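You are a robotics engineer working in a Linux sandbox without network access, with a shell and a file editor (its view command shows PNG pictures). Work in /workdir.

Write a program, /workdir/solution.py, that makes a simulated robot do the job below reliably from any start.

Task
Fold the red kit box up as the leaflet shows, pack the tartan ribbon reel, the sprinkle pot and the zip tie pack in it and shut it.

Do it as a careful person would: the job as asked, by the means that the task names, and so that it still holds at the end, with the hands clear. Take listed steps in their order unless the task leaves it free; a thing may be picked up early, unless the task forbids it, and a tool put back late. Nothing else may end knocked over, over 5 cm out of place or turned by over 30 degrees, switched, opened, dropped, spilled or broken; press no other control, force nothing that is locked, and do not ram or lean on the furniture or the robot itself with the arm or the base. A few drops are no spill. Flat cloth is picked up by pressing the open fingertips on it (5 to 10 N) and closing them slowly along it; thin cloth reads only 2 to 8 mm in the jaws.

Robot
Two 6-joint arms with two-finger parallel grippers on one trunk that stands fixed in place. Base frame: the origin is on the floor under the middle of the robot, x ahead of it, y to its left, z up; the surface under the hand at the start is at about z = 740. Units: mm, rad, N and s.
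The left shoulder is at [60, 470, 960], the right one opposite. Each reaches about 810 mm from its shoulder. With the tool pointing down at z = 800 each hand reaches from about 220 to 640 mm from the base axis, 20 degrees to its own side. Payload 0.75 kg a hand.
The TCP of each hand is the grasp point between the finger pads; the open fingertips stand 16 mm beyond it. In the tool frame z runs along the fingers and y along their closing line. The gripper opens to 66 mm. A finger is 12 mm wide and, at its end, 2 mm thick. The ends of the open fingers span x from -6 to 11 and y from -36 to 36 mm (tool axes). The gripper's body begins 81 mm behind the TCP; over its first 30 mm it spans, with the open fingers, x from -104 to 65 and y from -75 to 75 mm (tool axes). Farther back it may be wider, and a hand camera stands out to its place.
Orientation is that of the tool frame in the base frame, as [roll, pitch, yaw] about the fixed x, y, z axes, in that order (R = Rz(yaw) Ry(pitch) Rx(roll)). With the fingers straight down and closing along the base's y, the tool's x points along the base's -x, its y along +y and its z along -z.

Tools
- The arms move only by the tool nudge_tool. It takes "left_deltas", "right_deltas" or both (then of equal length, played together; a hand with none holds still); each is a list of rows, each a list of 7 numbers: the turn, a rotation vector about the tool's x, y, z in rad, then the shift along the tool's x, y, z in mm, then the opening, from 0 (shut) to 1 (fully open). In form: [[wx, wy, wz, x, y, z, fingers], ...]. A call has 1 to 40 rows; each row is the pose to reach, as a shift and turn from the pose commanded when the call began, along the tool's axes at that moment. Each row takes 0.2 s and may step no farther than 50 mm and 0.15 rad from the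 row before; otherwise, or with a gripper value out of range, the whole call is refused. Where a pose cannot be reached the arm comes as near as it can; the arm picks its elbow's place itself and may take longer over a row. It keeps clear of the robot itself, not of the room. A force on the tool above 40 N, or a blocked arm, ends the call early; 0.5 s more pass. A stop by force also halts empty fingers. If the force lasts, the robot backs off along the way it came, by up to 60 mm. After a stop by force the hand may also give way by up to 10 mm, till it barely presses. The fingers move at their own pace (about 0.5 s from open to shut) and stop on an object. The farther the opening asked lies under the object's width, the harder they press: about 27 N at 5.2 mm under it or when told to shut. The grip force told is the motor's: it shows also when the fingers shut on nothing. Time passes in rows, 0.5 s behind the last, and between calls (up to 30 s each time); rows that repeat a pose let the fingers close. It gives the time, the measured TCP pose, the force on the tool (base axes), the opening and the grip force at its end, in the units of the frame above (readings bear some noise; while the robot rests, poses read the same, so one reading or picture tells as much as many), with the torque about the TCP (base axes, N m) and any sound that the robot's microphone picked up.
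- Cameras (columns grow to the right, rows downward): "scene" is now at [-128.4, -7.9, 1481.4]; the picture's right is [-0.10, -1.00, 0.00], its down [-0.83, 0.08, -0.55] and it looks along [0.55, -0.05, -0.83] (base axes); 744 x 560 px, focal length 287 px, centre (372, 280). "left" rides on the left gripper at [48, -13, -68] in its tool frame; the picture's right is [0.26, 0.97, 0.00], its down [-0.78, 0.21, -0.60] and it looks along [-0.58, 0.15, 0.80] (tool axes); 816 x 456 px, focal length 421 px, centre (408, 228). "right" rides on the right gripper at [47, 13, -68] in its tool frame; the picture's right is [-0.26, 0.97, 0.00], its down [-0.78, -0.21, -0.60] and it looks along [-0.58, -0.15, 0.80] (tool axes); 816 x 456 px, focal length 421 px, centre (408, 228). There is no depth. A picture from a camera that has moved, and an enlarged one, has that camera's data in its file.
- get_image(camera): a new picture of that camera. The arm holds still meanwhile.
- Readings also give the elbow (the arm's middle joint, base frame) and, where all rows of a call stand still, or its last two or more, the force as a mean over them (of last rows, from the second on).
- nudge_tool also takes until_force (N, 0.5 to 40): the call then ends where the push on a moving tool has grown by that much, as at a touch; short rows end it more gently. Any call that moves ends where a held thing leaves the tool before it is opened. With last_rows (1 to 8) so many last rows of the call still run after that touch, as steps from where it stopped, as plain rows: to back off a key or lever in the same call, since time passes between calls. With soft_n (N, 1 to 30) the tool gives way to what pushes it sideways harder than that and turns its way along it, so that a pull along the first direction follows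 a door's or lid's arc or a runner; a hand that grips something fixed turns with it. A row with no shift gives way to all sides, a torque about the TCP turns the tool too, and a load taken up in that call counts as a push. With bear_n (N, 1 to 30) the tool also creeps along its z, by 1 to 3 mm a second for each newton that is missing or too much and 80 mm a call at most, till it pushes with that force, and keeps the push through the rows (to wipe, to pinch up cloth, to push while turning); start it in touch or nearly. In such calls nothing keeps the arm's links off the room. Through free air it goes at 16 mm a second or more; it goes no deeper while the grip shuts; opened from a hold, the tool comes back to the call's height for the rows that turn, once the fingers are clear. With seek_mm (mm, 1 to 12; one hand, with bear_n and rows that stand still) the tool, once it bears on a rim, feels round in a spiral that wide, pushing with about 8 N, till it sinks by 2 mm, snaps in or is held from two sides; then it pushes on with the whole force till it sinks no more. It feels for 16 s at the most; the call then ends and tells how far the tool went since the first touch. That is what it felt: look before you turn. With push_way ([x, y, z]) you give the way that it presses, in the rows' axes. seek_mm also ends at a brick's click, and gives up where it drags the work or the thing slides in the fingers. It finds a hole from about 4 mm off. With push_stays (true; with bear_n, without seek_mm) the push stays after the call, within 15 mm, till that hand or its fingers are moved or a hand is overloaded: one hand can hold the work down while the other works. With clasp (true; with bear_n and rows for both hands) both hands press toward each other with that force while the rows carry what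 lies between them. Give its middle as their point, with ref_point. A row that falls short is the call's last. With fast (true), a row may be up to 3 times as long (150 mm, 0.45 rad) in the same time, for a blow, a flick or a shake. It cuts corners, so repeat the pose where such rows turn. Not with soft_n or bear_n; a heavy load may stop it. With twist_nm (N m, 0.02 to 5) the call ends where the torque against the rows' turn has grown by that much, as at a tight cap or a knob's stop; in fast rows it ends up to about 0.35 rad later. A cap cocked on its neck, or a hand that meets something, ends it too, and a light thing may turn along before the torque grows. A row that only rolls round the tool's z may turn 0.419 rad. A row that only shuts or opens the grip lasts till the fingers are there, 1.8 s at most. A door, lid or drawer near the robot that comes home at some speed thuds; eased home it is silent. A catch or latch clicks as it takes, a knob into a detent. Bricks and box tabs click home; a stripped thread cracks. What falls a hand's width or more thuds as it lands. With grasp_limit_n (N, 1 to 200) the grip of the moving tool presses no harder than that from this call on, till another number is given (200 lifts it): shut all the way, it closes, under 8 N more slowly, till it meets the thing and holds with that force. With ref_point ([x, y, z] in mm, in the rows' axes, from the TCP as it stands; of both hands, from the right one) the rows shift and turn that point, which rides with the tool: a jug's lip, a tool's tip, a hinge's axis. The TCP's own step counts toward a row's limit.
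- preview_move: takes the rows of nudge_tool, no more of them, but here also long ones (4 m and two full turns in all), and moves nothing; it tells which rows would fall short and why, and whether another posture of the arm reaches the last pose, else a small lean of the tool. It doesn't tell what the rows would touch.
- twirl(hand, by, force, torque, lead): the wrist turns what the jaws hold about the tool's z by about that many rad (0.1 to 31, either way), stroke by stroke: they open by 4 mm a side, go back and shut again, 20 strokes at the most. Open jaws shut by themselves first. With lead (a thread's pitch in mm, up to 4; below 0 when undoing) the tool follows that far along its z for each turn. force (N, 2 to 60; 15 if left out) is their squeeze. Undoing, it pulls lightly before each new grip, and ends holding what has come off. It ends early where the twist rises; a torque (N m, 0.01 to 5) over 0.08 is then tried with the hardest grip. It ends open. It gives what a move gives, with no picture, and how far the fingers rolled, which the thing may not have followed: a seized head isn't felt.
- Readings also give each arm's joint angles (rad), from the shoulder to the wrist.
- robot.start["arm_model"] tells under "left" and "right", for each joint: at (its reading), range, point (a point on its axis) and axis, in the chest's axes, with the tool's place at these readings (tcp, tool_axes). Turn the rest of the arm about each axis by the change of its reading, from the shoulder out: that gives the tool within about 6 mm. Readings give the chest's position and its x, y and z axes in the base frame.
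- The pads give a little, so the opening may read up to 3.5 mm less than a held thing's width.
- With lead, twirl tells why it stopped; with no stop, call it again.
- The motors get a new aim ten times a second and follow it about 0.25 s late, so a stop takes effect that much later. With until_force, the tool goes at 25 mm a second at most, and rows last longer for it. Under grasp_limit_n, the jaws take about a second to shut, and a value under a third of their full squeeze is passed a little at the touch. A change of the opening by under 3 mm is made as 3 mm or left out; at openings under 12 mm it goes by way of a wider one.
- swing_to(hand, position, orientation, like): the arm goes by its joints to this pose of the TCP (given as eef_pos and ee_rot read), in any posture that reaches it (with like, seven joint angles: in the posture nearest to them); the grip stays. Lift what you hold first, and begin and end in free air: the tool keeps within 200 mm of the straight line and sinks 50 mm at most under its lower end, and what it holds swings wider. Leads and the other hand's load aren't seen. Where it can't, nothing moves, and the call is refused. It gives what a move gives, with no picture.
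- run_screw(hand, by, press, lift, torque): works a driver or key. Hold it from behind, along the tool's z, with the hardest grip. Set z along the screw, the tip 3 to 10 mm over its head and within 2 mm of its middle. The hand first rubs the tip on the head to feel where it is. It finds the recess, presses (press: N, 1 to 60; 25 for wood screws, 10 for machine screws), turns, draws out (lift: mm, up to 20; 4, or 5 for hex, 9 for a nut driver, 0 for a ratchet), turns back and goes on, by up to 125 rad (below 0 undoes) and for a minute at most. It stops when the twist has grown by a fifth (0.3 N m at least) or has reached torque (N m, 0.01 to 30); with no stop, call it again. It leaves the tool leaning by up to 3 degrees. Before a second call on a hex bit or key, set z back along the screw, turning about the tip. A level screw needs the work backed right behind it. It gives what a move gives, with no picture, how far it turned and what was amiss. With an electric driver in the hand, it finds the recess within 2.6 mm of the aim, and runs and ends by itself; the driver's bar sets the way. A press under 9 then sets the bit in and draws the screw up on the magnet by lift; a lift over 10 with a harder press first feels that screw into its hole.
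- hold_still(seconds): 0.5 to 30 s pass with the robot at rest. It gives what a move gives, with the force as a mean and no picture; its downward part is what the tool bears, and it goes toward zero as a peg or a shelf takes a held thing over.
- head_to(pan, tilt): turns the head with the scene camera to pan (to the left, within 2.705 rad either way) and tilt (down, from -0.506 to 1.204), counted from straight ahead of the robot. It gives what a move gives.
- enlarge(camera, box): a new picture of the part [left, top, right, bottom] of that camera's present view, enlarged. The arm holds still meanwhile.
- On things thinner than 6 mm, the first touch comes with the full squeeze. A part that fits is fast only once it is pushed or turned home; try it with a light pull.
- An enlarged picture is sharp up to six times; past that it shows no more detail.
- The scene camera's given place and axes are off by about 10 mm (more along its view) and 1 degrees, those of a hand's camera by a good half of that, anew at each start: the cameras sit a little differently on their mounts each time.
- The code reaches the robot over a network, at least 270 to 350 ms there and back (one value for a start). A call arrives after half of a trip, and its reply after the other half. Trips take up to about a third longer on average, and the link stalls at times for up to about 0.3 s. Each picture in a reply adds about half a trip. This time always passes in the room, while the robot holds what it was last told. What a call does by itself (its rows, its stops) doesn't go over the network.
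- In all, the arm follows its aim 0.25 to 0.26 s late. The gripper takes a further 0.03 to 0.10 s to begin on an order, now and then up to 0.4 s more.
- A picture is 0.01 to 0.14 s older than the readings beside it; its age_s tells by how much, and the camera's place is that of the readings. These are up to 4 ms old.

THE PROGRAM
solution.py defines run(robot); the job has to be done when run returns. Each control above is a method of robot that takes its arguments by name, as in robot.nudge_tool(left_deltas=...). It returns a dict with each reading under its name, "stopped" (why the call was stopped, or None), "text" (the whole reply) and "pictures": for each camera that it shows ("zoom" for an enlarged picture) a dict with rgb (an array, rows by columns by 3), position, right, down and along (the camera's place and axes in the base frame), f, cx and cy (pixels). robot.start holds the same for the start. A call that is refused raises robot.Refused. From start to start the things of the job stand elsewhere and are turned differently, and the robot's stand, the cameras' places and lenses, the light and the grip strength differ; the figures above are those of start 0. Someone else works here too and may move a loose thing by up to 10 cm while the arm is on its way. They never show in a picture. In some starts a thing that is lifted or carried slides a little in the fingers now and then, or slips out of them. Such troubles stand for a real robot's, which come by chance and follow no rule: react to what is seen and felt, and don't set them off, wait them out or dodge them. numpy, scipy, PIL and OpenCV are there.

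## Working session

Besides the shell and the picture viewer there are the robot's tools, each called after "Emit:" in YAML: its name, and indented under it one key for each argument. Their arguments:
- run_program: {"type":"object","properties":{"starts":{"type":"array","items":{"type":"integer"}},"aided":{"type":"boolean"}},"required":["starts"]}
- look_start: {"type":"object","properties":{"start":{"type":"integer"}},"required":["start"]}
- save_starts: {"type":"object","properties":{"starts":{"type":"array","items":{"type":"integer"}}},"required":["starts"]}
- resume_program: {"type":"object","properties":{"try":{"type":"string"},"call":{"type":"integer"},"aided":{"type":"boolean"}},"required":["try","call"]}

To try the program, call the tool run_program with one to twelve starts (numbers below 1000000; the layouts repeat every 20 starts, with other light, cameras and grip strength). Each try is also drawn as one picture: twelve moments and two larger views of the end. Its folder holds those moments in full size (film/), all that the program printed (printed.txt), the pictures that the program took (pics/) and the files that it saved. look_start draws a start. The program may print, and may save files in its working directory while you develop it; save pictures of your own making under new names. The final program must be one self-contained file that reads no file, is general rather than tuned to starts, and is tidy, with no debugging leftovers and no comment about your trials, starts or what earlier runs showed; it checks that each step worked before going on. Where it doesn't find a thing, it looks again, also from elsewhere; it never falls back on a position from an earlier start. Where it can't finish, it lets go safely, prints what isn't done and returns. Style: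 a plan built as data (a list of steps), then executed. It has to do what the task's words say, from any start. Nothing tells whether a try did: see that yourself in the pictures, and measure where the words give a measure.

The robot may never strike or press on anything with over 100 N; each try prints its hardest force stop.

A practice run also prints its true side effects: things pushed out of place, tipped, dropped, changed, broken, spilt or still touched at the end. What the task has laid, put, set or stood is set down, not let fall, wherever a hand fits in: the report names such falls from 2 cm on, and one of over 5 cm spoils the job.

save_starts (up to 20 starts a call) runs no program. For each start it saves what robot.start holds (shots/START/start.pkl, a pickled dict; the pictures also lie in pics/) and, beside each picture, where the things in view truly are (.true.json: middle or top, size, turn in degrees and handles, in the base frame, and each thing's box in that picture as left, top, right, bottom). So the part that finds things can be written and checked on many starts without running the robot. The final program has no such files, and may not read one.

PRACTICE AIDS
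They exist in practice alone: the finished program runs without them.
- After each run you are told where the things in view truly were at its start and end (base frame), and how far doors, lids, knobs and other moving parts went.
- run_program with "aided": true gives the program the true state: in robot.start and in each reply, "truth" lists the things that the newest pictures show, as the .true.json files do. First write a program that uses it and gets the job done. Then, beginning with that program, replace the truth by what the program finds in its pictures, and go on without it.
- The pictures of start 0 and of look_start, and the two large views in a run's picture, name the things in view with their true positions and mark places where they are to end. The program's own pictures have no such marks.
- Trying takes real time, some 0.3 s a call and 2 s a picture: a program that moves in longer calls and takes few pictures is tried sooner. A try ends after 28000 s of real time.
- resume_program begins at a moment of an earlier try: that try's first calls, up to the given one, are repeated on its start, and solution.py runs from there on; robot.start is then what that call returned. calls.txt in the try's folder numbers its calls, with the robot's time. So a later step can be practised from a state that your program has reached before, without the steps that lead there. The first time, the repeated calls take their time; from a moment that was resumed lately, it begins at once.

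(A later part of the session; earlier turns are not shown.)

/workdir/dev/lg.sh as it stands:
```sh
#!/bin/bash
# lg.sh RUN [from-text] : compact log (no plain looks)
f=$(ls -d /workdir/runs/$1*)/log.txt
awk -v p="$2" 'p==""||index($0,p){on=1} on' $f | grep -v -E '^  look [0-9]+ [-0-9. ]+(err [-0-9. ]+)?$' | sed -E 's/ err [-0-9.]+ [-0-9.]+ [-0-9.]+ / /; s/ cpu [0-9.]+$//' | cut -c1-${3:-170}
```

```bash
cd /workdir && cat src/f_rig.py src/b_arm.py; cat dev/x_front.py; cat dev/harness.py
```

```text
# ---------------------------------------------------------------------------- the robot at work

class Moved(Stuck):
    """The box is not where the step expected it."""


def read_pose(reply, hand):
    R = Rotation.from_euler('xyz', reply[f'{hand}_ee_rot']).as_matrix()
    return pose(R, reply[f'{hand}_eef_pos'])


class Arm:
    """What an arm is aiming at, and what is known of its errors."""

    def __init__(self, hand, start):
        self.hand, self.command = hand, read_pose(start, hand)
        self.q, self.gap, self.push = ik(hand, self.command), FULL_GAP, NOTHING
        self.way, self.trim, self.offsets = np.zeros((3, 6))
        self.tool = np.eye(4)
        self.mount = self.told_mount = inv(self.command) @ camera_pose(start['pictures'][hand])

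    def goal(self):
        return fk(self.hand, self.q + self.offsets) @ self.tool

    def solve(self, T):
        """The joint readings at which the tool is truly at T."""
        q = ik(self.hand, T @ inv(self.tool))
        if margin(q) < 0.03:
            raise Stuck(f'the {self.hand} hand does not reach')
        return q - self.offsets

    def aim(self, q, push):
        """The pose to command so that the soft joints come to q while the hand pushes."""
        self.way = np.clip(self.way + (q - self.q) / 0.0015, -1, 1)
        self.q, self.push = q, push
        load = weight_torques(self.hand, q)
        friction = self.way * (BAND + BAND_PER_LOAD * np.abs(load))
        spring = jacobian(self.hand, q)[:3].T @ push / STIFFNESS
        return fk(self.hand, q + self.trim - SAG * load + friction + spring)

    def spheres(self):
        return arm_spheres(self.hand, self.q + self.offsets, self.gap)


class Job:
    """The robot, and all that is known of the box and the things around it."""

    def __init__(self, robot):
        self.robot, self.reply = robot, robot.start
        self.arms = {hand: Arm(hand, robot.start) for hand in SIGN}
        self.scene, self.scene_mount = View(robot.start['pictures']['scene']), np.eye(4)
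        self.box, self.angles, self.calibrated = None, dict(FLAT), False
        self.things, self.items, self.packed = {'platform': PLATFORM}, {}, {}
        self.clicks, self.attempt = 0, 0

    def call(self, name, **arguments):
        try:
            reply = getattr(self.robot, name)(**arguments)
        except self.robot.Refused as refusal:
            raise Stuck(f'{name} was refused: {refusal}')
        self.clicks += sum(text.count('click') for text in re.findall('heard.*', reply['text']))
        if 't' in reply:
            self.reply = reply
        return reply

    def reading(self, hand, name):
        return self.reply[f'{hand}_{name}']

    def joints(self, hand):
        coarse = np.delete(self.reading(hand, 'joint angles'), 2)
        fine = ik(hand, read_pose(self.reply, hand), coarse)
        return coarse if fine is None else fine

    def where(self, hand):
        """Where the tool truly is."""
        arm = self.arms[hand]
        return fk(hand, self.joints(hand) + arm.offsets) @ arm.tool

    def wait(self, seconds):
        self.call('hold_still', seconds=float(seconds))

    def swing(self, hand, T):
        """Moves through free air to an absolute pose, from which all later rows count."""
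        arm = self.arms[hand]
        command = arm.aim(arm.solve(T), NOTHING)
        self.call('swing_to', hand=hand, position=command[:3, 3].tolist(),
                  orientation=Rotation.from_matrix(command[:3, :3]).as_euler('xyz').tolist(),
                  like=np.insert(arm.q, 2, 0).tolist())
        arm.command = command

    def play(self, paths, carrying=False, **options):
        """Takes hands along equally long paths of (true pose, opening, push)."""
        rows = []
        for points in zip(*paths.values()):
            moves = [(self.arms[h], self.arms[h].q, self.arms[h].solve(T), gap, push)
                     for h, (T, gap, push) in zip(paths, points)]
            parts = int(max(np.abs(new - old).max() for _, old, new, *_ in moves) / 0.125) + 1
            for t in np.arange(1, parts + 1) / parts:
                rows.append({arm.hand: (arm.aim(old + (new - old) * t, push), gap)
                             for arm, old, new, gap, push in moves})
            for arm, *_, gap, _ in moves:
                arm.gap = gap
        for _ in range(6):
            rows = self.send(rows, options)
            if rows is None:
                return
            if carrying or 'left the tool' not in self.reply['text']:
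                break
        for hand in paths:
            self.arms[hand].q, self.arms[hand].push = self.joints(hand), NOTHING
        raise Stuck(f'a move ended early ({self.reply["stopped"] or "out of reach"})')

    def send(self, rows, options):
        """Sends rows of commanded poses in calls of allowed size; gives those left after a stop."""
        while rows:
            last, sent = {hand: self.arms[hand].command for hand in rows[0]}, []
            deltas = {f'{hand}_deltas': [] for hand in last}
            while rows and len(sent) < 40:
                n = max(count_steps(last[h], T, 48, 0.145) for h, (T, _) in rows[0].items())
                sent.append(rows.pop(0) if n == 1 else
                            {h: (between(last[h], T, 1 / n), gap) for h, (T, gap) in rows[0].items()})
                for hand, (T, gap) in sent[-1].items():
                    D, last[hand] = inv(self.arms[hand].command) @ T, T
                    row = np.r_[rotvec(D[:3, :3]), D[:3, 3], np.clip(gap / FULL_GAP, 0, 1)]
                    deltas[f'{hand}_deltas'].append(row.tolist())
            reply = self.call('nudge_tool', **deltas, **options)
            reset = 'is now the measured one' in reply['text']
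            for hand in last:
                self.arms[hand].command = read_pose(reply, hand) if reset else last[hand]
            if reply['stopped'] or 'out of reach' in reply['text']:
                row = re.search(r'in row (\d+)', reply['text'])
                return sent[int(row.group(1)) - 1 if row else 0:] + rows
        return None

    def overview(self):
        self.scene = View(self.call('get_image', camera='scene')['pictures']['scene'])
        self.scene.camera = self.scene.camera @ self.scene_mount
        return self.scene

    def zoom(self, points, border):
        """An enlarged view from the scene camera that takes in the points."""
        pixels, size = self.scene.project(self.scene.camera, points), self.scene.size
        low, high = pixels.min(0) - border, pixels.max(0) + border
        half = np.clip(((high - low) / size).max(), 1 / 6, 1) * size / 2
        middle = np.clip((low + high) / 2, half, size - half)
        box = np.round(np.r_[middle - half, middle + half]).astype(int).tolist()
        view = View(self.call('enlarge', camera='scene', box=box)['pictures']['zoom'])
        view.camera = view.camera @ self.scene_mount
        return view

    def hand_view(self, hand):
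        view = View(self.call('get_image', camera=hand)['pictures'][hand], black=66)
        view.camera = self.where(hand) @ self.arms[hand].mount
        return view

    def look(self, guesses={}):
        """Finds the box and the guessed creases anew; gives the creases that could be seen."""
        states = [{**self.angles, **{name: span[k] for name, span in guesses.items()}}
                  for k in (0, 1)] + [self.angles]
        view = self.zoom(np.concatenate([box_points(self.box, state) for state in states]), 8)
        fit = follow(view, inv(self.box) @ view.camera, self.angles, guesses)
        if fit.share < 0.7:
            fits = [(fit, view)]
            yaws = heading(self.box) + np.arange(-48, 49, 4)
            for B in search(self.overview(), self.angles, self.box[:2, 3], yaws)[:2]:
                view = self.zoom(np.concatenate([box_points(B, state) for state in states]), 12)
                fits.append((follow(view, inv(B) @ view.camera, self.angles, guesses), view))
            fit, view = max(fits, key=lambda pair: pair[0].share)
            if fit.share < 0.55:
                raise Stuck('the box is not to be seen')
        B = view.camera @ inv(fit.camera)
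        self.box = on_table(B[0, 3], B[1, 3], heading(B))
        self.angles.update({name: fit.angles[name] for name in guesses if name in fit.seen})
        return fit.seen

    def check_box(self):
        """Follows a small shift of the box; a large one calls for a new plan."""
        before = self.box
        self.look()
        if count_steps(before, self.box, 14, 0.09) > 1:
            raise Moved('the box has moved')


# ---------------------------------------------------------------------------- the arms

SIGN = {'left': -1.0, 'right': 1.0}
OTHER = {'left': 'right', 'right': 'left'}
SHOULDER = {hand: np.array([60, -470 * s, 960.0]) for hand, s in SIGN.items()}
JOINT_LOW = np.array([-3.054, -1.815, 0.035, -3.054, -1.832, -3.054])
JOINT_HIGH = np.array([3.054, 1.221, 3.106, 3.054, 2.199, 3.054])
FLANGE = np.array([[0, 0, 1.0], [0, 1, 0], [-1, 0, 0]])
UPPER_ARM, CRANK, FOREARM, HAND = np.hypot(60, 300), np.arctan2(60, 300), 300.0, 200.0
FULL_GAP = 66.0
TIP_Z, TIP_X = 15.6, (-2.84, 7.06)

# How the soft joints fall short: sag per N m of weight, friction band, stiffness in N m/rad.
SAG = np.array([0, 2.85, 1.5, 9, 5, 0]) * 1e-3
BAND = np.array([3, 12.5, 8, 3, 5, 3.3]) * 1e-3
BAND_PER_LOAD = np.array([0, 1, 0, 0, 0, 0]) * 1e-3
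STIFFNESS = np.array([150, 265, 227, 100, 150, 30.0])


def linkage(hand, q):
    """The tool's pose, and a point on each joint's axis and that axis."""
    s, shoulder = SIGN[hand], SHOULDER[hand]
    R0 = spin(UP, s * q[0])
    elbow = shoulder + R0 @ spin(Y, q[1]) @ (60, 0, 300)
    R2 = R0 @ spin(Y, q[1] + q[2] - np.pi / 2)
    wrist = elbow + FOREARM * R2[:, 0]
    R3 = R2 @ spin(X, s * q[3])
    R5 = R3 @ spin(Y, q[4]) @ spin(X, s * q[5])
    points = np.array([shoulder, shoulder, elbow, wrist, wrist, wrist])
    axes = np.array([s * UP, R0[:, 1], R0[:, 1], s * R2[:, 0], R3[:, 1], s * R5[:, 0]])
    return pose(R5 @ FLANGE, wrist + HAND * R5[:, 0]), points, axes


def fk(hand, q):
    return linkage(hand, q)[0]


def ik(hand, T, near=None):
    """Joint angles (elbow up) for a tool pose, or None where it is out of reach."""
    s, d = SIGN[hand], T[:3, 3] - HAND * T[:3, 2] - SHOULDER[hand]
    out, far = np.hypot(d[0], d[1]), norm(d)
    if far > UPPER_ARM + FOREARM - 1:
        return None
    spread = np.clip((UPPER_ARM ** 2 + far ** 2 - FOREARM ** 2) / (2 * UPPER_ARM * far), -1, 1)
    upper = np.pi / 2 - np.arctan2(d[2], out) - np.arccos(spread)
    fore = np.arctan2(UPPER_ARM * np.cos(upper) - d[2], out - UPPER_ARM * np.sin(upper))
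    swing = np.arctan2(d[1], d[0])
    M = (spin(UP, swing) @ spin(Y, fore)).T @ T[:3, :3] @ FLANGE.T
    rolls = s * np.arctan2((M[1, 0], M[0, 1]), (-M[2, 0], M[0, 2]))
    q = np.array([s * swing, upper - CRANK, fore - upper + CRANK + np.pi / 2,
                  rolls[0], np.arccos(np.clip(M[0, 0], -1, 1)), rolls[1]])
    if near is None:
        return q
    flipped = q * (1, 1, 1, 1, -1, 1) - np.pi * np.sign(q) * (0, 0, 0, 1, 0, 1)
    return min(q, flipped, key=lambda option: np.abs(option - near).sum())


def margin(q):
    """How far a posture keeps from the joints' limits."""
    return -1 if q is None else min((q - JOINT_LOW).min(), (JOINT_HIGH - q).min())


def tip(gap=0, side=0):
    """A fingertip (side 1 or -1), or the point between the two, in the tool frame."""
    return np.array([np.mean(TIP_X), side * gap / 2, TIP_Z])


def jacobian(hand, q):
    T, points, axes = linkage(hand, q)
    return np.r_[np.cross(axes, apply(T, tip()) - points).T / 1000, axes.T]


def weight_torques(hand, q):
    T, points, axes = linkage(hand, q)
    torques = np.zeros(6)
    for kg, middle, joints in ((0.9, points[2], 2), (0.55, points[3], 4),
                               (0.9, apply(T, (-8, 0, -110)), 6)):
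        levers = (np.cross(UP, middle - points) * axes).sum(1)
        torques[:joints] += 9.81e-3 * kg * levers[:joints]
    return torques


def hand_outline(hand):
    """Points on the hand's surface in the tool frame, and how each moves as the jaws open."""
    fingers = [(x, side * y, TIP_Z - d, side / 2) for d in (0, 10, 22, 36, 50, 66, 86)
               for side in (1, -1) for x in (TIP_X[0] - .365 * min(d, 70), TIP_X[1] + .194 * d)
               for y in (.1 * d, 1.75 + .46 * min(d, 62))]
    rail = product((-25, 25), np.linspace(-75, 75, 7), (-76, -102), [0])
    camera = [(x, 13 * SIGN[hand] + y, z, 0) for x, z in ((38, -62), (65, -82), (60, -110))
              for y in (-22, 22)]
    motor = product((-104, -65), (-30, 30), (-90, -135), [0])
    return np.array([*fingers, *rail, *camera, *motor], float)


HAND_OUTLINE = {hand: hand_outline(hand) for hand in SIGN}


def hand_points(hand, gap):
    """The hand's outline at an opening; the first 24 points lie near the fingertips."""
    return HAND_OUTLINE[hand][:, :3] + HAND_OUTLINE[hand][:, 3:] * gap * Y


def arm_spheres(hand, q, gap):
    """Spheres (x, y, z, radius) that stand in for the hand and the forearm."""
    T, points, _ = linkage(hand, q)
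    spheres = [(0, side * (gap / 2 + y), z, r) for side in (1, -1)
               for y, z, r in ((2, 8, 8), (7, -12, 14), (13, -35, 21), (17, -60, 27))]
    spheres += [(0, y, -88, 28) for y in (-55, -28, 0, 28, 55)]
    spheres += [(48, 13 * SIGN[hand], -84, 30), (-48, 0, -112, 32), (-80, 0, -112, 32),
                (0, 0, -125, 42), (0, 0, -165, 42), (0, 0, -205, 48)]
    spheres = np.array(spheres, float)
    forearm = points[3] + np.outer((.15, .35, .55, .75, 1), points[2] - points[3])
    return np.r_[np.c_[apply(T, spheres[:, :3]), spheres[:, 3]], np.c_[forearm, [45] * 5]]


def sphere_gap(A, B):
    return (norm(A[:, None, :3] - B[None, :, :3]) - A[:, None, 3] - B[None, :, 3]).min()


def EXTRA(job):
    work = [Choice((lean / 4) ** 2 + (x / 60) ** 2, 'left', front_keys(*tag), tag)
            for tag in product((-20, 0, 20), (0, 4, 8), (1, -1), [(20,38)])
            for x, lean, _, tilt in [tag]]
    planner = with_holder(job, work, FRONT, ['right'], [(x, y, 19) for x, y, _ in BASE_SPOTS],
                          lambda tag, spot: askew(tag[0] - spot[0]))
    c,work,hold=planner(job.box); LOG(c,work.tag,np.round(ik('left',job.box@work.keys[2].T),2).tolist())
    hold_down(job,hold)
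    for bite in (11,14,18):
        keys=front_keys(*work.tag,bite); reach(job,'left',keys); LOG('bite',bite)
        for k in keys[1:7]:
            stroke(job,'left',[k],braced=True); job.overview(); LOG('     ',[round(_TR['A'][n],1) for n in ROLL],_xyh(_TR['B']))
        stroke(job,'left',keys[7:],braced=True); job.look({'front wall': (0, 45), 'wall top': (0, 24)})
        if _TR['A']['front wall']>20: break
    raise _Enough()

# ---- dev harness
import pickle as _pk, base64 as _b64, time as _time, traceback as _tb
np.set_printoptions(suppress=True,linewidth=200,precision=1)
_L=open('log.txt','w'); _D=open('detail.txt','w'); _SH=[]; _N=[0]; _TR={'A':dict(FLAT),'B':None,'raw':None}
def LOG(*a): print(*a,file=_L,flush=True); print(*a,file=_D,flush=True)
def _tname(n): return n[12:].replace('lid flap','flap').replace('lid wing','wing')
def _ab(n): return ''.join(w[0] for w in n.split())
def _short(t): return '(%.0f,%.0f)'%tuple(t[:2,3]) if isinstance(t,np.ndarray) and t.ndim==2 else '('+','.join(_short(v) for v in t)+')' if isinstance(t,(tuple,list,np.ndarray)) else str(t) if isinstance(t,str) or t is None else '%g'%round(float(t),1)
def _xyh(B): return '%.0f %.0f %.1f'%(B[0,3],B[1,3],heading(B)%360)
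def _truth(truth,B):
    A=_TR['A']; T={_tname(t['name']):t for t in truth if t['name'].startswith('red kit box')}
    for n,t in T.items():
        if 'now' in t: A[n]=t['now']
    ns=[n for n in T if n in FLAT and 'wing' not in n and 'ear' not in n]
    P=np.array([apply(place(n,A),PANELS[n].hinge) for n in ns]+[[0,0,1.5]]*('' in T)); Q=np.array([T[n]['pivot'] for n in ns]+([T['']['centre']] if '' in T else []))
    if len(P)>1 and B is not None: _TR['B']=on_table(*least_squares(lambda x:(apply(on_table(*x),P)-Q)[:,:2].ravel(),[*B[:2,3],heading(B)]).x)
    _TR['raw']=truth
_call=Job.call
def _c(self,name,**kw):
    try: r=_call(self,name,**kw)
    except Stuck as e: LOG('   REFUSED',e); _N[0]+=1; raise
    _N[0]+=1
    if r.get('truth'): _truth(r['truth'],self.box)
    if 'pictures' in r and r['pictures']:
        p=list(r['pictures'].values())[0]
        _SH.append(dict(n=_N[0],cam=kw.get('camera'),zoom=name=='enlarge',png=cv2.imencode('.png',p['rgb'])[1].tobytes(),pic={k:v for k,v in p.items() if k!='rgb'},truth=r.get('truth'),box=self.box,angles=dict(self.angles),mount=self.scene_mount,
            reply={k:v for k,v in self.reply.items() if k not in('pictures','text','truth')},arms={h:dict(a.__dict__) for h,a in self.arms.items()}))
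    elif 't' in r:
        extra=[l for l in r['text'].split('\n') if not l.startswith(('t:','left_','right_','chest','head','stops so')) and 'joints allow' not in l]
        if extra: LOG('   #',_N[0],extra)
        if self.box is not None:
            Bi=inv(self.box); I=lambda v:' '.join('%.0f'%x for x in v); o='%d %s t%.0f'%(_N[0],name[:4],r['t'])
            for h,a in self.arms.items():
                if h+'_deltas' in kw or a.push.any() or kw.get('hand')==h:
                    o+=' | %s%s at %s short %s push %s F %s gap %.0f grip %.1f'%(h[0],len(kw.get(h+'_deltas',[])),I(apply(Bi@self.where(h),tip())),I(shortfall(self,h)),I(Bi[:3,:3]@a.push),I(Bi[:3,:3]@r[h+'_wrist_force']),r[h+'_opening'],r[h+'_grasp_force'])
            _print(o,file=_D,flush=True)
    return r
Job.call=_c
_look=Job.look
def _lk(self,guesses={},*a,**k):
    t=_time.process_time()
    try: seen=_look(self,guesses,*a,**k)
    except Stuck as e: LOG('  look',_N[0],'FAILED',e); _SH[-1]['guesses']=guesses; raise
    _SH[-1]['guesses']=guesses; B=_TR['B']; A=_TR['A']
    s=' '.join('%s%s%.0f'%(_ab(n),'=' if n in seen else '?',self.angles[n])+('/%.0f'%A[n] if B is not None else '') for n in HINGES if n in guesses or B is not None and abs(A[n]-self.angles[n])>5)
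    LOG('  look',_N[0],_xyh(self.box),'' if B is None else 'err %.1f %.1f %.1f'%(*(self.box-B)[:2,3],(heading(self.box)-heading(B)+180)%360-180),s)
    return seen
Job.look=_lk
_arr=arrange
def arrange(job,*a,**k):
    t=_time.process_time(); r=_arr(job,*a,**k)
    LOG('  plan',_N[0],*['%s %.1f %s'%(c.hand[0],c.cost,_short(c.tag)) for c in r],'cpu %.1f'%(_time.process_time()-t)); return r
_slide=slide
def slide(job,goal,ch): LOG('  slide',_N[0],_xyh(job.box),'->',_xyh(goal),[c.hand[0]+_short(c.tag) for c in ch]); return _slide(job,goal,ch)
def _plain(v):
    if isinstance(v,Block): return ('Block',*v)
    if isinstance(v,dict): return {k:_plain(x) for k,x in v.items()}
    return v
def _fancy(v):
    if isinstance(v,tuple) and len(v)==4 and isinstance(v[0],str): return Block(*v[1:])
    if isinstance(v,dict): return {k:_fancy(x) for k,x in v.items()}
    return v
def _mark(job,text):
    st={k:_plain(v) for k,v in job.__dict__.items() if k not in('robot','reply','scene','arms')}
    st.update(arms={h:dict(a.__dict__) for h,a in job.arms.items()},scene={k:v for k,v in job.scene.__dict__.items() if k in('f','centre','camera','size')},N=_N[0],text=text,TA=dict(_TR['A']),order=_ORDER[0],reply={k:v for k,v in job.reply.items() if k not in('pictures','truth')})
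    _pk.dump(st,open('state_%d.pkl'%_N[0],'wb'))
_ORDER=[None]
def _restore(robot):
    st=_pk.loads(_b64.b64decode(STATE)); job=Job.__new__(Job); _N[0]=st.pop('N'); text=st.pop('text'); _TR['A']=st.pop('TA'); _ORDER[0]=st.pop('order'); arms=st.pop('arms'); sc=st.pop('scene')
    job.__dict__.update({k:_fancy(v) for k,v in st.items()}); job.robot=robot; job.arms={}
    if 't' in robot.start: job.reply=robot.start
    for h,d in arms.items(): job.arms[h]=Arm.__new__(Arm); job.arms[h].__dict__.update(d)
    job.scene=View.__new__(View); job.scene.__dict__.update(sc); return job,text
_att=attempt
class _Enough(Exception): pass
def attempt(job,step):
    if STOP and STOP in step.text: _mark(job,step.text); LOG('STOP',_N[0]); raise _Enough()
    LOG(step.text.upper(),'try',job.attempt,'call',_N[0],'t %.0f'%job.reply['t']); _mark(job,step.text)
    return _att(job,step)
_print=print
def print(*a,**k):
    if 'file' not in k: LOG('  !!',_N[0],*a)
    _print(*a,**k)
def run(robot):
    job=None
    try:
        if STATE: job,text=_restore(robot)
        else: job,text=Job(robot),None
        undone=execute(job,PREPARATION)
        if not undone:
            if _ORDER[0] is None: _ORDER[0]=job.box
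            B,job.box=job.box,_ORDER[0]; steps=make_plan(job); job.box=B; names=[s.text for s in steps]
            if 'EXTRA' in globals(): EXTRA(job)
            text={'roll the inner wall down':'tuck the inner wall in','click the tabs home':'tuck the inner wall in'}.get(text,text)
            undone=execute(job,steps[names.index(text) if text in names else 0:])
        if undone: print('NOT DONE',undone[0].text); back_off(job)
    except _Enough: pass
    except Exception: print(_tb.format_exc()[-900:])
    finally:
        LOG('END',_N[0],'t %.0f cpu %.0f'%(job.reply['t'],_time.process_time())); _pk.dump(_SH,open('shots.pkl','wb'))
_spot=spot_shape
def spot_shape(view,shape,*a):
    b,m=_spot(view,shape,*a); n=[k for k,v in ITEMS.items() if v is shape]
    t=[t for t in _TR['raw'] or [] if n and t['name']==n[0]]
    LOG('  spot',_N[0],n[0][:6] if n else 'thing',_xyh(b.pose),'merit %.2f'%m,'err %.1f %.1f yaw %.0f tilt %s'%(*(b.pose[:2,3]-t[0]['centre'][:2]),(heading(b.pose)-t[0]['yaw']+90)%180-90 if not is_round(n[0]) else 0,t[0].get('tilt')) if t else '')
    return b,m
_fa=fit_arms
_LASTFIT=[0]
def fit_arms(*a): _LASTFIT[0]=_fa(*a); return _LASTFIT[0]
_cal=calibrate
def _calib(job):
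    _cal(job); LOG('  calib %.2f'%_LASTFIT[0],*[(h[0],np.degrees(a.offsets).round(1).tolist(),a.tool[:3,3].round(1).tolist()) for h,a in job.arms.items()],list(job.things))
PREPARATION[0]=PREPARATION[0]._replace(act=_calib)
```

```bash
cd /workdir && cat src/z_run.py src/j_lid.py; diff dev/keep/src_083/i_walls.py src/i_walls.py
```

```text
# ---------------------------------------------------------------------------- the plan
# A step says what it is to do, how, how to look at what came of it, when it is done, and
# which earlier steps a failed try may undo.

Step = namedtuple('Step', 'text act look done undoes', defaults=((),))
TRIES = 5


def creases(guesses):
    return partial(measure, guesses=guesses)


def folding(name, act, low, high, least, others={}):
    """A crease is done at its least angle, or a degree under that for each try made."""
    return Step(f'fold the {name}', act, creases({name: (low, high), **others}),
                lambda job: job.angles[name] >= least - job.attempt)


def packing(name):
    return Step(f'pack the {name}', partial(pack, name=name), partial(find_item, name=name),
                lambda job: name in job.packed)


def make_plan(job):
    """The steps in the leaflet's order; first comes the side for which the blank lies better."""
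    sides = ('right', 'left') if job.box[0, 3] > 385 else ('left', 'right')
    standing = {'lid': (-15, 50), 'back wall': (10, 55)}
    lid_folds = [*(folding(f'{side} wing', partial(fold_wing, side=side), 0, 110, 92,
                           {**standing, 'flap': (-40, 60)}) for side in ('right', 'left')),
                 folding('flap', fold_flap, -40, 85, 35, standing)]
    return [
        *(folding(f'{side} side', partial(fold_side, side=side), 0, 112, 92,
                  dict.fromkeys(family(f'{side} side')[1:], (-70, 10))) for side in sides),
        *(folding(f'{side} {end} ear', partial(fold_ear, side=side, end=end), -60, 110, 79,
                  {f'{side} side': (70, 104)}) for side in sides[::-1] for end in ('back', 'front')),
        Step('raise the front wall', raise_front,
             creases({'front wall': (0, 45), 'wall top': (0, 24)}), front_is_up),
        Step('tuck the inner wall in', tuck_front,
             creases({'front wall': (0, 96), 'wall top': (0, 96), 'inner wall': (0, 112)}),
             lambda job: job.clicks > 1 and roll_is_down(job)),
        Step('lift the lid off the table', lift_lid, creases({'lid': (0, 12), 'back wall': (0, 12)}),
             lambda job: flap_edge(job)[2] > 8),
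        Step('raise the back wall', raise_back, creases({'back wall': (0, 50), 'lid': (0, 40)}),
             lambda job: job.angles['back wall'] + job.angles['lid'] > 35),
        *lid_folds,
        *map(packing, ITEMS),
        Step('shut the lid', shut_lid, look_at_lid, lid_is_shut, lid_folds)]


PREPARATION = [Step('find the blank', calibrate, lambda job: None, lambda job: job.calibrated)]


def attempt(job, step):
    """Makes one try at a step and looks at what came of it; says whether that could be seen."""
    try:
        try:
            step.act(job)
        except Moved:
            let_go(job, *SIGN)
        except Stuck as trouble:
            print(f'Trying to {step.text}: {trouble}.')
            back_off(job)
        step.look(job)
        return True
    except Stuck as trouble:
        print(f'After trying to {step.text}: {trouble}.')
        return False


def execute(job, steps):
    """Carries the steps out in their order; gives those that are left undone."""
    for k, step in enumerate(steps):
        seen, tries, job.attempt = True, 0, 0
        while not (seen and step.done(job)):
            if tries == TRIES:
                return steps[k:]
            if tries:
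                execute(job, step.undoes)
            job.attempt = tries
            seen = attempt(job, step)
            job.attempt = tries = tries + 1
    return []


def run(robot):
    job = Job(robot)
    undone = execute(job, PREPARATION) or execute(job, make_plan(job))
    if undone:
        try:
            back_off(job)
        except Stuck as trouble:
            print(f'Parking the hands: {trouble}.')
        print('Not done: ' + '; '.join(step.text for step in undone)
              + ('.' if job.calibrated else '; and so all of the job.'))
# ---------------------------------------------------------------------------- the lid

LID = BACK + WINGS
FRONT_SPOTS = list(product((0, 30), (-40, -60), [19]))
LID_HOME = (380, -90)


def hinged(name, *angles):
    return place(name, dict(zip(BACK, angles)))


def flap_edge(job, x=0):
    return apply(place('flap', job.angles), (x, 389, 0))


def lift_keys(x, lean, flip):
    """Lifts the flat lid by the flap's edge, so that it stays a little off the table."""
    make, hinge = scooper(Y, lean, flip), np.array([x, 152.7, CARD / 2])
    return crack_keys(make, hinge, Y, 236.3, 12) + [
        make(hinge + 236 * arc(Y, 23), -2 * arc(Y, 30), 9), make(hinge + 260 * arc(Y, 18), step=9)]


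def lift_lid(job):
    work = [Choice((lean / 4) ** 2 + (x / 60) ** 2, 'right', lift_keys(x, lean, flip), x)
            for x, lean, flip in product((0, -30, 30), (0, 4, -4), (1, -1))]
    planner = with_holder(job, work, LID, ['left'], FRONT_SPOTS,
                          lambda x, spot: askew(x - spot[0]))
    work, hold = arrange(job, LID_HOME, planner, ease=0.5)
    hold_down(job, hold)
    reach(job, 'right', work.keys)
    stroke(job, 'right', work.keys[1:], braced=True)


def raise_keys(edge, lean, flip):
    """Gets under the flap's edge and pushes lid and back wall up, and past upright."""
    make = scooper(Y, lean, flip, 35)
    pointing = make(NOTHING).T[:3, 2]

    def at(angle, depth=45, step=11):
        F = hinged('flap', min(angle, 90), max(angle - 90, 0))
        way = pointing if angle < 55 else -F[:3, 1]
        return make(apply(F, (edge[0], 389, 0)) + depth * way, step=step)

    low = np.array([edge[0], edge[1], max(edge[2] - 25, -1)])
    first = np.degrees(np.arcsin(min(1, (edge[2] + 40) / 287)))
    keys = [make(low + (0, 22, 50)), make(low + 22 * Y, -2 * UP, rest=1),
            make(low - 18 * Y, -2 * UP)] + [at(angle) for angle in np.linspace(first, 120, 11)]
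    keys += [keys[-1]._replace(rest=15)] + [at(a, step=16) for a in np.linspace(120, 45, 7)[1:]]
    return keys + [at(45, -25, 16)]


def raise_back(job):
    work = [Choice((lean / 15) ** 2 + (x / 60) ** 2, 'right',
                   raise_keys(flap_edge(job, x), lean, flip), None)
            for x, lean, flip in product((0, -30, 30), (0, 12, -12), (1, -1))]
    work_on_lid(job, work, ease=1.5)


def camera_up(lean, toward):
    R = leaning(lean, toward, 1)
    return R if R[2, 0] > 0 else leaning(lean, toward, -1)


def hold_for_lid(job, work, ease=5):
    """Picks a stroke for the right hand and holds the box down for it with the left.

    An empty box is held on its base, a packed one on the top of its front wall.
    """
    def planner(B):
        helpers = (Room(job, B, FRONT).rank(on_top) if job.packed
                   else holds(job, B, ['left'], FRONT_SPOTS))
        return best_pair(Room(job, B, LID).rank(work), helpers)

    on_top = [Choice(abs(lean - 40) / 10 + abs(toward + 90) / 20, 'left',
                     press_keys(camera_up(lean, toward), (0, -98.5), 40, 15, 54.5), toward)
              for lean, toward in product((32, 40, 48), (-90, -80, -100))]
    best, hold = arrange(job, LID_HOME, planner, ease=ease)
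    hold_down(job, hold)
    reach(job, 'right', best.keys)
    return best, hold


def work_on_lid(job, work, ease=5):
    stroke(job, 'right', hold_for_lid(job, work, ease)[0].keys[1:])


def pinch_keys(at, now, top, dwell):
    """Pinches a panel, bends it to top and lets go where it comes to rest.

    at(angle) gives the tool's pose for each angle of the panel's crease.
    """
    start, end = Key(at(now), 44, step=7), Key(at(0.63 * top - 7), 24, rest=2)
    keys = [drawn_back(start, 50), start, start._replace(gap=0, rest=3)]
    keys += [Key(at(a), 0, step=9) for a in np.linspace(now, top, 11)[1:]]
    keys += [keys[-1]._replace(rest=dwell)]
    keys += [Key(at(a), 0, step=8) for a in np.linspace(top, 0.63 * top - 7, 5)[1:]]
    return keys + [end, drawn_back(end, 50)]


def fold_wing(job, side):
    """Pinches a wing at its end and rolls it in; the gripper pushes the flap back meanwhile."""
    name, s = f'{side} wing', SIGN[side]

    def at(flip, tilt, angle):
        way = (-s * tan(np.interp(angle, (40, 140), (10, tilt))), -1, 0)
        grip = key(frame(way, flip * UP), (s * 125, 310, CARD / 2), tip(), 0)
        return place(name, {**job.angles, name: angle}) @ grip.T

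    work_on_lid(job, [
        Choice((38 - tilt) / 3, 'right',
               pinch_keys(partial(at, flip, tilt), job.angles[name], overbend(job, name), 70), None)
        for flip, tilt in product((1, -1), (38, 32, 26))])
    job.angles['flap'] = -25


def fold_flap(job):
    top = overbend(job, 'flap')

    def at(x, flip, back, angle):
        lid = job.angles['lid'] - np.interp(angle, (20, top), (0, back))
        grip = key(frame(-Y, flip * UP), (x, 366, CARD / 2), tip(), 0)
        return hinged('flap', job.angles['back wall'], lid, angle) @ grip.T

    work_on_lid(job, [
        Choice(back / 15 + abs(x) / 40, 'right',
               pinch_keys(partial(at, x, flip, back), job.angles['flap'], top, 0), None)
        for x, flip, back in product((0, -30, 30), (1, -1), (0, 12, 25, 40, 55))])


def lower_keys(job, R):
    """Pushes the lid from behind until it is ajar, and then down; the last three do that."""
    def at(wall, lid, along, force=0, step=9, off=0):
        F = hinged('lid', wall, lid)
        return key(R, apply(F, (0, 152.7 + along, -3 - off)), tip(), 0, force * F[:3, 2], step)

    now = np.array([job.angles[name] for name in BACK[:2]])
    keys = [at(*now, 172, off=30), at(*now, 172, off=10)]
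    keys += [at(*angles, 172) for angles in np.linspace(now, np.maximum(now, (68, 32)), 5)[1:]]
    keys += [at(76, max(32, now[1]), 120, 1), at(86, max(32, now[1]), 65, 2)]
    keys += [at(90, max(lid, now[1]), 60, 3, step) for lid, step in ((36, 5), (45, 3), (55, 3),
                                                                     (63, 3), (72, 3))]
    return keys + [at(90, lid, 60, force, 2) for lid, force in ((72, 8), (78, 9), (86, 12))]


def flap_keys(job, R):
    """Comes down in front of the flap, pushes it in over the inner wall and comes off it."""
    def at(angle, offset, push=NOTHING, step=9):
        return key(R, apply(hinged('flap', 90, 72, angle), (0, 389, 0)) + offset, tip(), 40, push, step)

    now = job.angles['flap']
    before = [at(now, (0, -22, -8)), at(now, (0, -6, -10))]
    before.insert(0, lifted(before[0], 78 - before[0].T[2, 3], 9))
    push = [at(angle, -8 * UP, 7 * Y, 4) for angle in np.linspace(now + 5, 85, 3)]
    push.append(key(R, (0, -87, 63), tip(), 40, 6 * Y, 4))
    return before, push, [key(R, (0, *point), tip(), 40) for point in ((-104, 66), (-110, 85))]


def shut_lid(job):
    """The right hand brings the lid down while the left guides the flap in behind the front."""
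    pusher, guide = hold_for_lid(job, [
        Choice(abs(lean - 48) / 10 + abs(toward - 90) / 30, 'right',
               lower_keys(job, camera_up(lean, toward)), None)
        for lean, toward in product((40, 48, 55), (90, 70, 50))])
    stroke(job, 'right', pusher.keys[1:-3])
    unheld, job.angles = job.angles, {**job.angles, 'back wall': 90, 'lid': 72}
    job.look({'lid': (45, 84)})
    ajar, job.angles = job.angles['lid'] > 57, unheld
    if not ajar:
        raise Stuck('the lid catches on something')
    R = camera_up(30, guide.tag)
    before, push, out = flap_keys(job, R)
    k = present(job, 'left')
    stroke(job, 'left', [lifted(k, 0), lifted(k, 6), *before])
    strokes(job, {'left': push, 'right': pusher.keys[-3:-2]})
    stroke(job, 'right', pusher.keys[-2:])
    press = press_keys(R, (0, -78), 40, 20, 54.5)
    stroke(job, 'left', [*out, lifted(press[0], 10), *press[1:]])
    job.angles.update(zip(BACK, (90, 92, 86)))
    let_go(job, 'right', 'left')
    park(job, *SIGN)
    job.wait(3)


def look_at_lid(job):
    measure(job, {'lid': (0, 98), 'back wall': (25, 95), 'flap': (0, 95)})
    if job.angles['lid'] < 45:
        job.look(dict.fromkeys(WINGS, (50, 110)))


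def lid_is_shut(job):
    return job.angles['lid'] > 85 and job.angles['back wall'] > 84 and job.angles['flap'] > 45
183c183
< def front_keys(x, lean, flip, tilt):
---
> def front_keys(x, lean, flip, tilts, bite=9):
188c188
<         tilted = np.interp(sum(angles), (19, 74), (4.5, tilt))
---
>         tilted = np.interp(sum(angles), (19, 74), tilts)
192c192
<     make = scooper(-Y, lean, flip)
---
>     make = scooper(-Y, lean, flip, tilts[0])
194c194
<             make((x, -end, -1), 8 * Y - 2 * UP, 2)]
---
>             make((x, -end, -1), bite * (0.9 * Y - 0.25 * UP), 2)]
196,197c196,197
<         ((3, 1, 1), 1, 9, 2), ((10, 5, 4), 2, 9, 4), ((22, 14, 8), 4, 7, 6), ((40, 24, 10), 8, 5, 7),
<         ((56, 30, 10), 12, 4, 7), ((68, 36, 10), 14, 4, 7),
---
>         ((3, 1, 1), 1, bite, 2), ((10, 5, 4), 2, bite, 4), ((22, 14, 8), 4, 7, 6),
>         ((40, 24, 10), 8, 5, 7), ((56, 30, 10), 12, 4, 7), ((68, 36, 10), 14, 4, 7),
207,212c207,212
<     work = [Choice((lean / 4) ** 2 + (x / 60) ** 2 + tilt / 30, 'left',
<                    front_keys(x, lean, flip, tilt), x)
<             for x, lean, flip, tilt in product((-20, 0, 20, 53), (0, 4, 8), (1, -1), (4.5, 22, 38))]
<     planner = with_holder(job, work, FRONT, ['right'], BASE_SPOTS,
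<                           lambda x, spot: askew(x - spot[0]))
<     work, hold = arrange(job, (360, -90), planner)
---
>     work = [Choice((lean / 4) ** 2 + (x / 60) ** 2 + tilt / 30, 'left', front_keys(*tag), tag)
>             for tag in product((-20, 0, 20, 53), (0, 4, 8), (1, -1), (4.5, 22, 38))
>             for x, lean, _, tilt in [tag]]
>     planner = with_holder(job, work, FRONT, ['right'], [(x, y, 19) for x, y, _ in BASE_SPOTS],
>                           lambda tag, spot: askew(tag[0] - spot[0]))
>     work, hold = arrange(job, (345, -90), planner)
214,216c214,217
<     for _ in range(3):
<         reach(job, 'left', work.keys)
<         stroke(job, 'left', work.keys[1:], braced=True)
---
>     for bite in (11, 14, 18, 22):
>         keys = front_keys(*work.tag, bite)
>         reach(job, 'left', keys)
>         stroke(job, 'left', keys[1:], braced=True)
```

```bash
cd /workdir && ls runs | tail -20; bash dev/lg.sh 083_start99 "FRONT WALL" 170 | head -50
```

```text
077_start77
077_start78
077_start79
078_start68
079_start68
080_start79
081_start79
082_start79
083_start80
083_start83
083_start84
083_start85
083_start86
083_start88
083_start89
083_start92
083_start97
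083_start99
084_start88
085_start88
RAISE THE FRONT WALL try 0 call 224 t 566
  slide 224 386 -233 179.5 -> 360 -234 179.5 ['r(0,30)']
  plan 235 l 3.2 53 r 1.2 (20,30)
  look 244 360 -234 180.9 fw?0/0 wt?0/0
  look 248 360 -235 180.8 fw?0/1 wt?0/-1
  look 252 360 -235 180.7 fw?0/1 wt?0/-0
  look 253 360 -235 180.7 fw?0/1 wt?0/-0
  look 255 360 -235 180.7 fw=0/1 wt=-0/-0
RAISE THE FRONT WALL try 1 call 255 t 655
  plan 255 l 3.3 53 r 1.2 (20,30)
  look 263 360 -235 180.8 fw?0/0 wt?-0/0
  look 267 360 -235 180.8 fw?0/0 wt?-0/-0
  look 271 360 -235 180.8 fw?0/0 wt?-0/0
  look 272 360 -235 180.8 fw?0/0 wt?-0/0
  look 274 360 -235 180.7 fw=-0/0 wt=1/0
RAISE THE FRONT WALL try 2 call 274 t 721
  plan 274 l 3.1 53 r 1.2 (20,30)
  look 282 360 -235 180.8 fw?-0/-0 wt?1/1
  look 286 360 -234 180.8 fw?-0/-0 wt?1/0
  look 290 360 -234 180.8 fw?-0/1 wt?1/-0
  look 291 360 -234 180.8 fw?-0/1 wt?1/-0
  look 293 360 -234 180.8 fw=-0/1 wt=1/-0
RAISE THE FRONT WALL try 3 call 293 t 787
  plan 293 l 3.1 53 r 1.2 (20,30)
  look 301 360 -234 180.8 fw?-0/0 wt?1/0
  look 305 360 -234 180.7 fw?-0/1 wt?1/-0
  look 309 360 -234 180.7 fw?-0/0 wt?1/8
  look 310 360 -234 180.7 fw?-0/0 wt?1/8
  look 312 360 -234 180.7 fw=-1/0 wt=9/8
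RAISE THE FRONT WALL try 4 call 312 t 852
  plan 312 l 3.1 53 r 1.2 (20,30)
  look 320 359 -234 180.7 fw?-1/33 wt?9/11
  look 324 359 -234 180.8 fw?-1/34 wt?9/11 ls?93/88
  look 328 359 -234 180.8 fw?-1/32 wt?9/11 ls?93/87
  look 329 359 -234 180.8 fw?-1/32 wt?9/11 ls?93/87
  look 331 359 -234 180.8 fw=34/32 wt=10/11 ls?93/87
TUCK THE INNER WALL IN try 0 call 331 t 918
  !! 331 Trying to tuck the inner wall in: the hands find no postures for it.
  look 336 359 -233 180.7 fw=32/32 wt?10/11 iw?0/2 ls=93/87
TUCK THE INNER WALL IN try 1 call 336 t 931
  slide 336 359 -233 180.7 -> 315 -126 180.7 ['r(0,30)']
  look 338 358 -233 180.8 ls?93/87
  look 342 323 -135 183.9 ls?93/87
  look 344 317 -127 183.8 fw?32/39 ls?93/87
  plan 345 l 4.3 20 r 1.4 (20,65)
  look 350 317 -127 183.8 ls?93/87
  look 356 317 -127 183.8 fw?32/37 ls?93/87
   # 360 ['heard: click, click']
  look 372 320 -128 183.3 fw?90/89 wt?82/91 iw?98/88
  look 374 320 -130 183.4 fw=89/89 wt?82/91 iw?98/88
```

```bash
cd /workdir && cat runs/085_start88/detail.txt | cut -c1-200 | tail -50; cat runs/084_start88/detail.txt | cut -c1-200 | tail -40
```

```text
8.042312307561904 (0, 4, 1, (20, 38)) [0.98, 0.99, 1.0, 0.21, 0.84, 0.78]
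241 nudg t630 | r6 at 20 25 29 short -1 1 -0 push 0 0 0 F 2 1 -8 gap 60 grip 0.1
242 nudg t634 | r18 at -4 66 53 short -1 0 1 push 0 0 0 F 6 5 2 gap 60 grip 0.1
  look 243 360 -245 175.9 err -2.4 -2.4 -0.3 lbe?101/88
244 nudg t636 | r2 at -5 65 23 short -1 0 -0 push 0 0 0 F -3 -2 4 gap 60 grip 0.0
245 nudg t639 | r8 at -3 66 4 short -1 -0 0 push 0 0 -19 F -3 -1 24 gap 59 grip 0.0
  look 246 360 -245 175.9 err -2.4 -2.3 -0.3 lbe?101/88
247 nudg t641 | l6 at -4 -189 44 short -0 1 7 push 0 0 0 F -5 7 2 gap 62 grip 0.0 | r0 at -3 66 3 short -1 -0 1 push 0 0 -19 F -3 -1 23 gap 59 grip 0.1
bite 11
248 nudg t644 | l8 at -3 -190 11 short -1 3 -1 push 0 0 -3 F 8 -11 14 gap 62 grip 1.9 | r8 at -3 67 3 short -2 -1 1 push 0 0 -19 F -3 -1 19 gap 59 grip 0.0
      [0.9, -0.6, -0.7] 362 -242 176.3
250 nudg t646 | l5 at -2 -177 11 short -2 -1 -1 push -0 10 -3 F 9 -22 8 gap 64 grip 4.3 | r5 at -3 66 3 short -1 -0 1 push 0 -6 -19 F -3 6 25 gap 59 grip 0.0
      [0.9, -0.6, -0.7] 362 -242 176.3
252 nudg t648 | l4 at -2 -177 14 short -2 -1 3 push -0 11 4 F 1 -15 -9 gap 64 grip 6.7 | r4 at -3 67 3 short -1 -1 1 push -0 -6 -19 F 0 7 26 gap 59 grip 0.0
      [2.3, 0.2, -0.4] 362 -243 176.2
254 nudg t651 | l5 at -2 -176 22 short -2 1 14 push -0 11 4 F -6 -3 -10 gap 64 grip 5.8 | r5 at -3 67 3 short -1 -1 1 push -0 -6 -19 F 0 7 26 gap 59 grip 0.2
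      [2.4, 4.3, 3.7] 362 -243 176.2
   # 256 ['stopped in row 5 (left hand): the force on the tool passed its limit at 40 N (the readings are from after the stop); the commanded pose is now the measured one']
256 nudg t653 | l6 at -3 -179 13 short -1 18 56 push 0 6 4 F 7 -11 -0 gap 62 grip 0.1 | r6 at -3 67 4 short -2 -1 0 push 0 -4 -19 F 2 -1 6 gap 59 grip 0.0
  !! 256 rview(); LOG('     ',[round(_TR['A'][n],1) for n in ROLL],_xyh(_TR['B']))
    ~~~~~~^^^^^^^^^^^^^^^^^^^^^^^^^^^^
  File "solution.py", line 1051, in stroke
    strokes(job, {hand: keys}, **options)
    ~~~~~~~^^^^^^^^^^^^^^^^^^^^^^^^^^^^^^
  File "solution.py", line 1046, in strokes
    job.play({hand: [path[int(np.ceil((k + 1) * len(path) / n)) - 1] for k in range(n)]
    ~~~~~~~~^^^^^^^^^^^^^^^^^^^^^^^^^^^^^^^^^^^^^^^^^^^^^^^^^^^^^^^^^^^^^^^^^^^^^^^^^^^
              for hand, path in paths.items()}, **options)
              ^^^^^^^^^^^^^^^^^^^^^^^^^^^^^^^^^^^^^^^^^^^^
  File "solution.py", line 794, in play
    raise Stuck(f'a move ended early ({self.reply["stopped"] or "out of reach"})')
<run_path>.Stuck: a move ended early (stopped in row 5 (left hand): the force on the tool passed its limit at 40 N (the readings are from after the stop); the commanded pose is now the measured one)

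END 256 t 653 cpu 1
12.160618926942247 (20, 8, 1, 38) [1.09, 1.12, 0.72, -0.08, 1.16, 1.04]
241 nudg t630 | r6 at 20 25 29 short -1 1 -0 push 0 0 0 F 2 1 -8 gap 60 grip 0.1
242 nudg t631 | r1 at 18 25 23 short -0 1 0 push 0 0 0 F 6 4 4 gap 60 grip 0.1
243 nudg t633 | r7 at 18 25 3 short -0 0 1 push 0 0 -19 F -1 -1 22 gap 59 grip 0.1
  look 244 360 -245 175.9 err -2.3 -2.4 -0.3 lbe?101/88
245 nudg t635 | l2 at 15 -184 43 short 0 -2 0 push 0 0 0 F 10 -18 1 gap 62 grip 0.0 | r0 at 18 25 3 short -0 0 1 push 0 0 -19 F -1 -1 24 gap 59 grip 0.1
bite 11
246 nudg t637 | l8 at 18 -187 2 short -2 1 -0 push 0 0 -3 F 2 -2 12 gap 62 grip 1.7 | r8 at 18 25 3 short -0 0 1 push 0 0 -19 F -0 -3 20 gap 59 grip 0.1
      [0.9, -0.6, -0.7] 362 -242 176.3
248 nudg t640 | l5 at 18 -175 3 short -2 -1 -1 push 0 10 -3 F 15 -32 6 gap 64 grip 6.3 | r5 at 18 25 3 short -0 0 1 push -0 -6 -19 F 2 6 20 gap 59 grip 0.0
      [0.9, -0.6, -0.7] 362 -242 176.3
250 nudg t642 | l4 at 18 -175 3 short -2 -1 6 push -0 11 2 F -3 -5 -8 gap 64 grip 5.4 | r4 at 18 25 3 short -0 0 1 push 0 -7 -19 F 2 7 22 gap 59 grip 0.1
      [1.2, -0.0, -0.4] 362 -242 176.3
252 nudg t644 | l5 at 18 -175 13 short -2 1 14 push -0 11 2 F -5 -3 -9 gap 64 grip 5.1 | r5 at 18 25 3 short -0 0 1 push 0 -7 -19 F 1 6 22 gap 59 grip 0.0
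      [3.4, 3.5, 2.8] 362 -243 176.3
   # 254 ['stopped in row 3 (left hand): the force on the tool passed its limit at 40 N (the readings are from after the stop); the commanded pose is now the measured one']
254 nudg t646 | l37 at 17 -177 7 short -2 -12 46 push 0 0 0 F 10 -17 2 gap 62 grip 0.1 | r37 at 17 25 4 short -0 1 0 push 0 0 -19 F -2 -1 5 gap 59 grip 0.0
  !! 254 braced=True); job.look({'front wall': (0, 45), 'wall top': (0, 24)})
    ~~~~~~^^^^^^^^^^^^^^^^^^^^^^^^^^^^^^^^^
  File "solution.py", line 1051, in stroke
    strokes(job, {hand: keys}, **options)
    ~~~~~~~^^^^^^^^^^^^^^^^^^^^^^^^^^^^^^
  File "solution.py", line 1046, in strokes
    job.play({hand: [path[int(np.ceil((k + 1) * len(path) / n)) - 1] for k in range(n)]
    ~~~~~~~~^^^^^^^^^^^^^^^^^^^^^^^^^^^^^^^^^^^^^^^^^^^^^^^^^^^^^^^^^^^^^^^^^^^^^^^^^^^
              for hand, path in paths.items()}, **options)
              ^^^^^^^^^^^^^^^^^^^^^^^^^^^^^^^^^^^^^^^^^^^^
  File "solution.py", line 794, in play
    raise Stuck(f'a move ended early ({self.reply["stopped"] or "out of reach"})')
<run_path>.Stuck: a move ended early (stopped in row 3 (left hand): the force on the tool passed its limit at 40 N (the readings are from after the stop); the commanded pose is now the measured one)

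END 254 t 646 cpu 2
```

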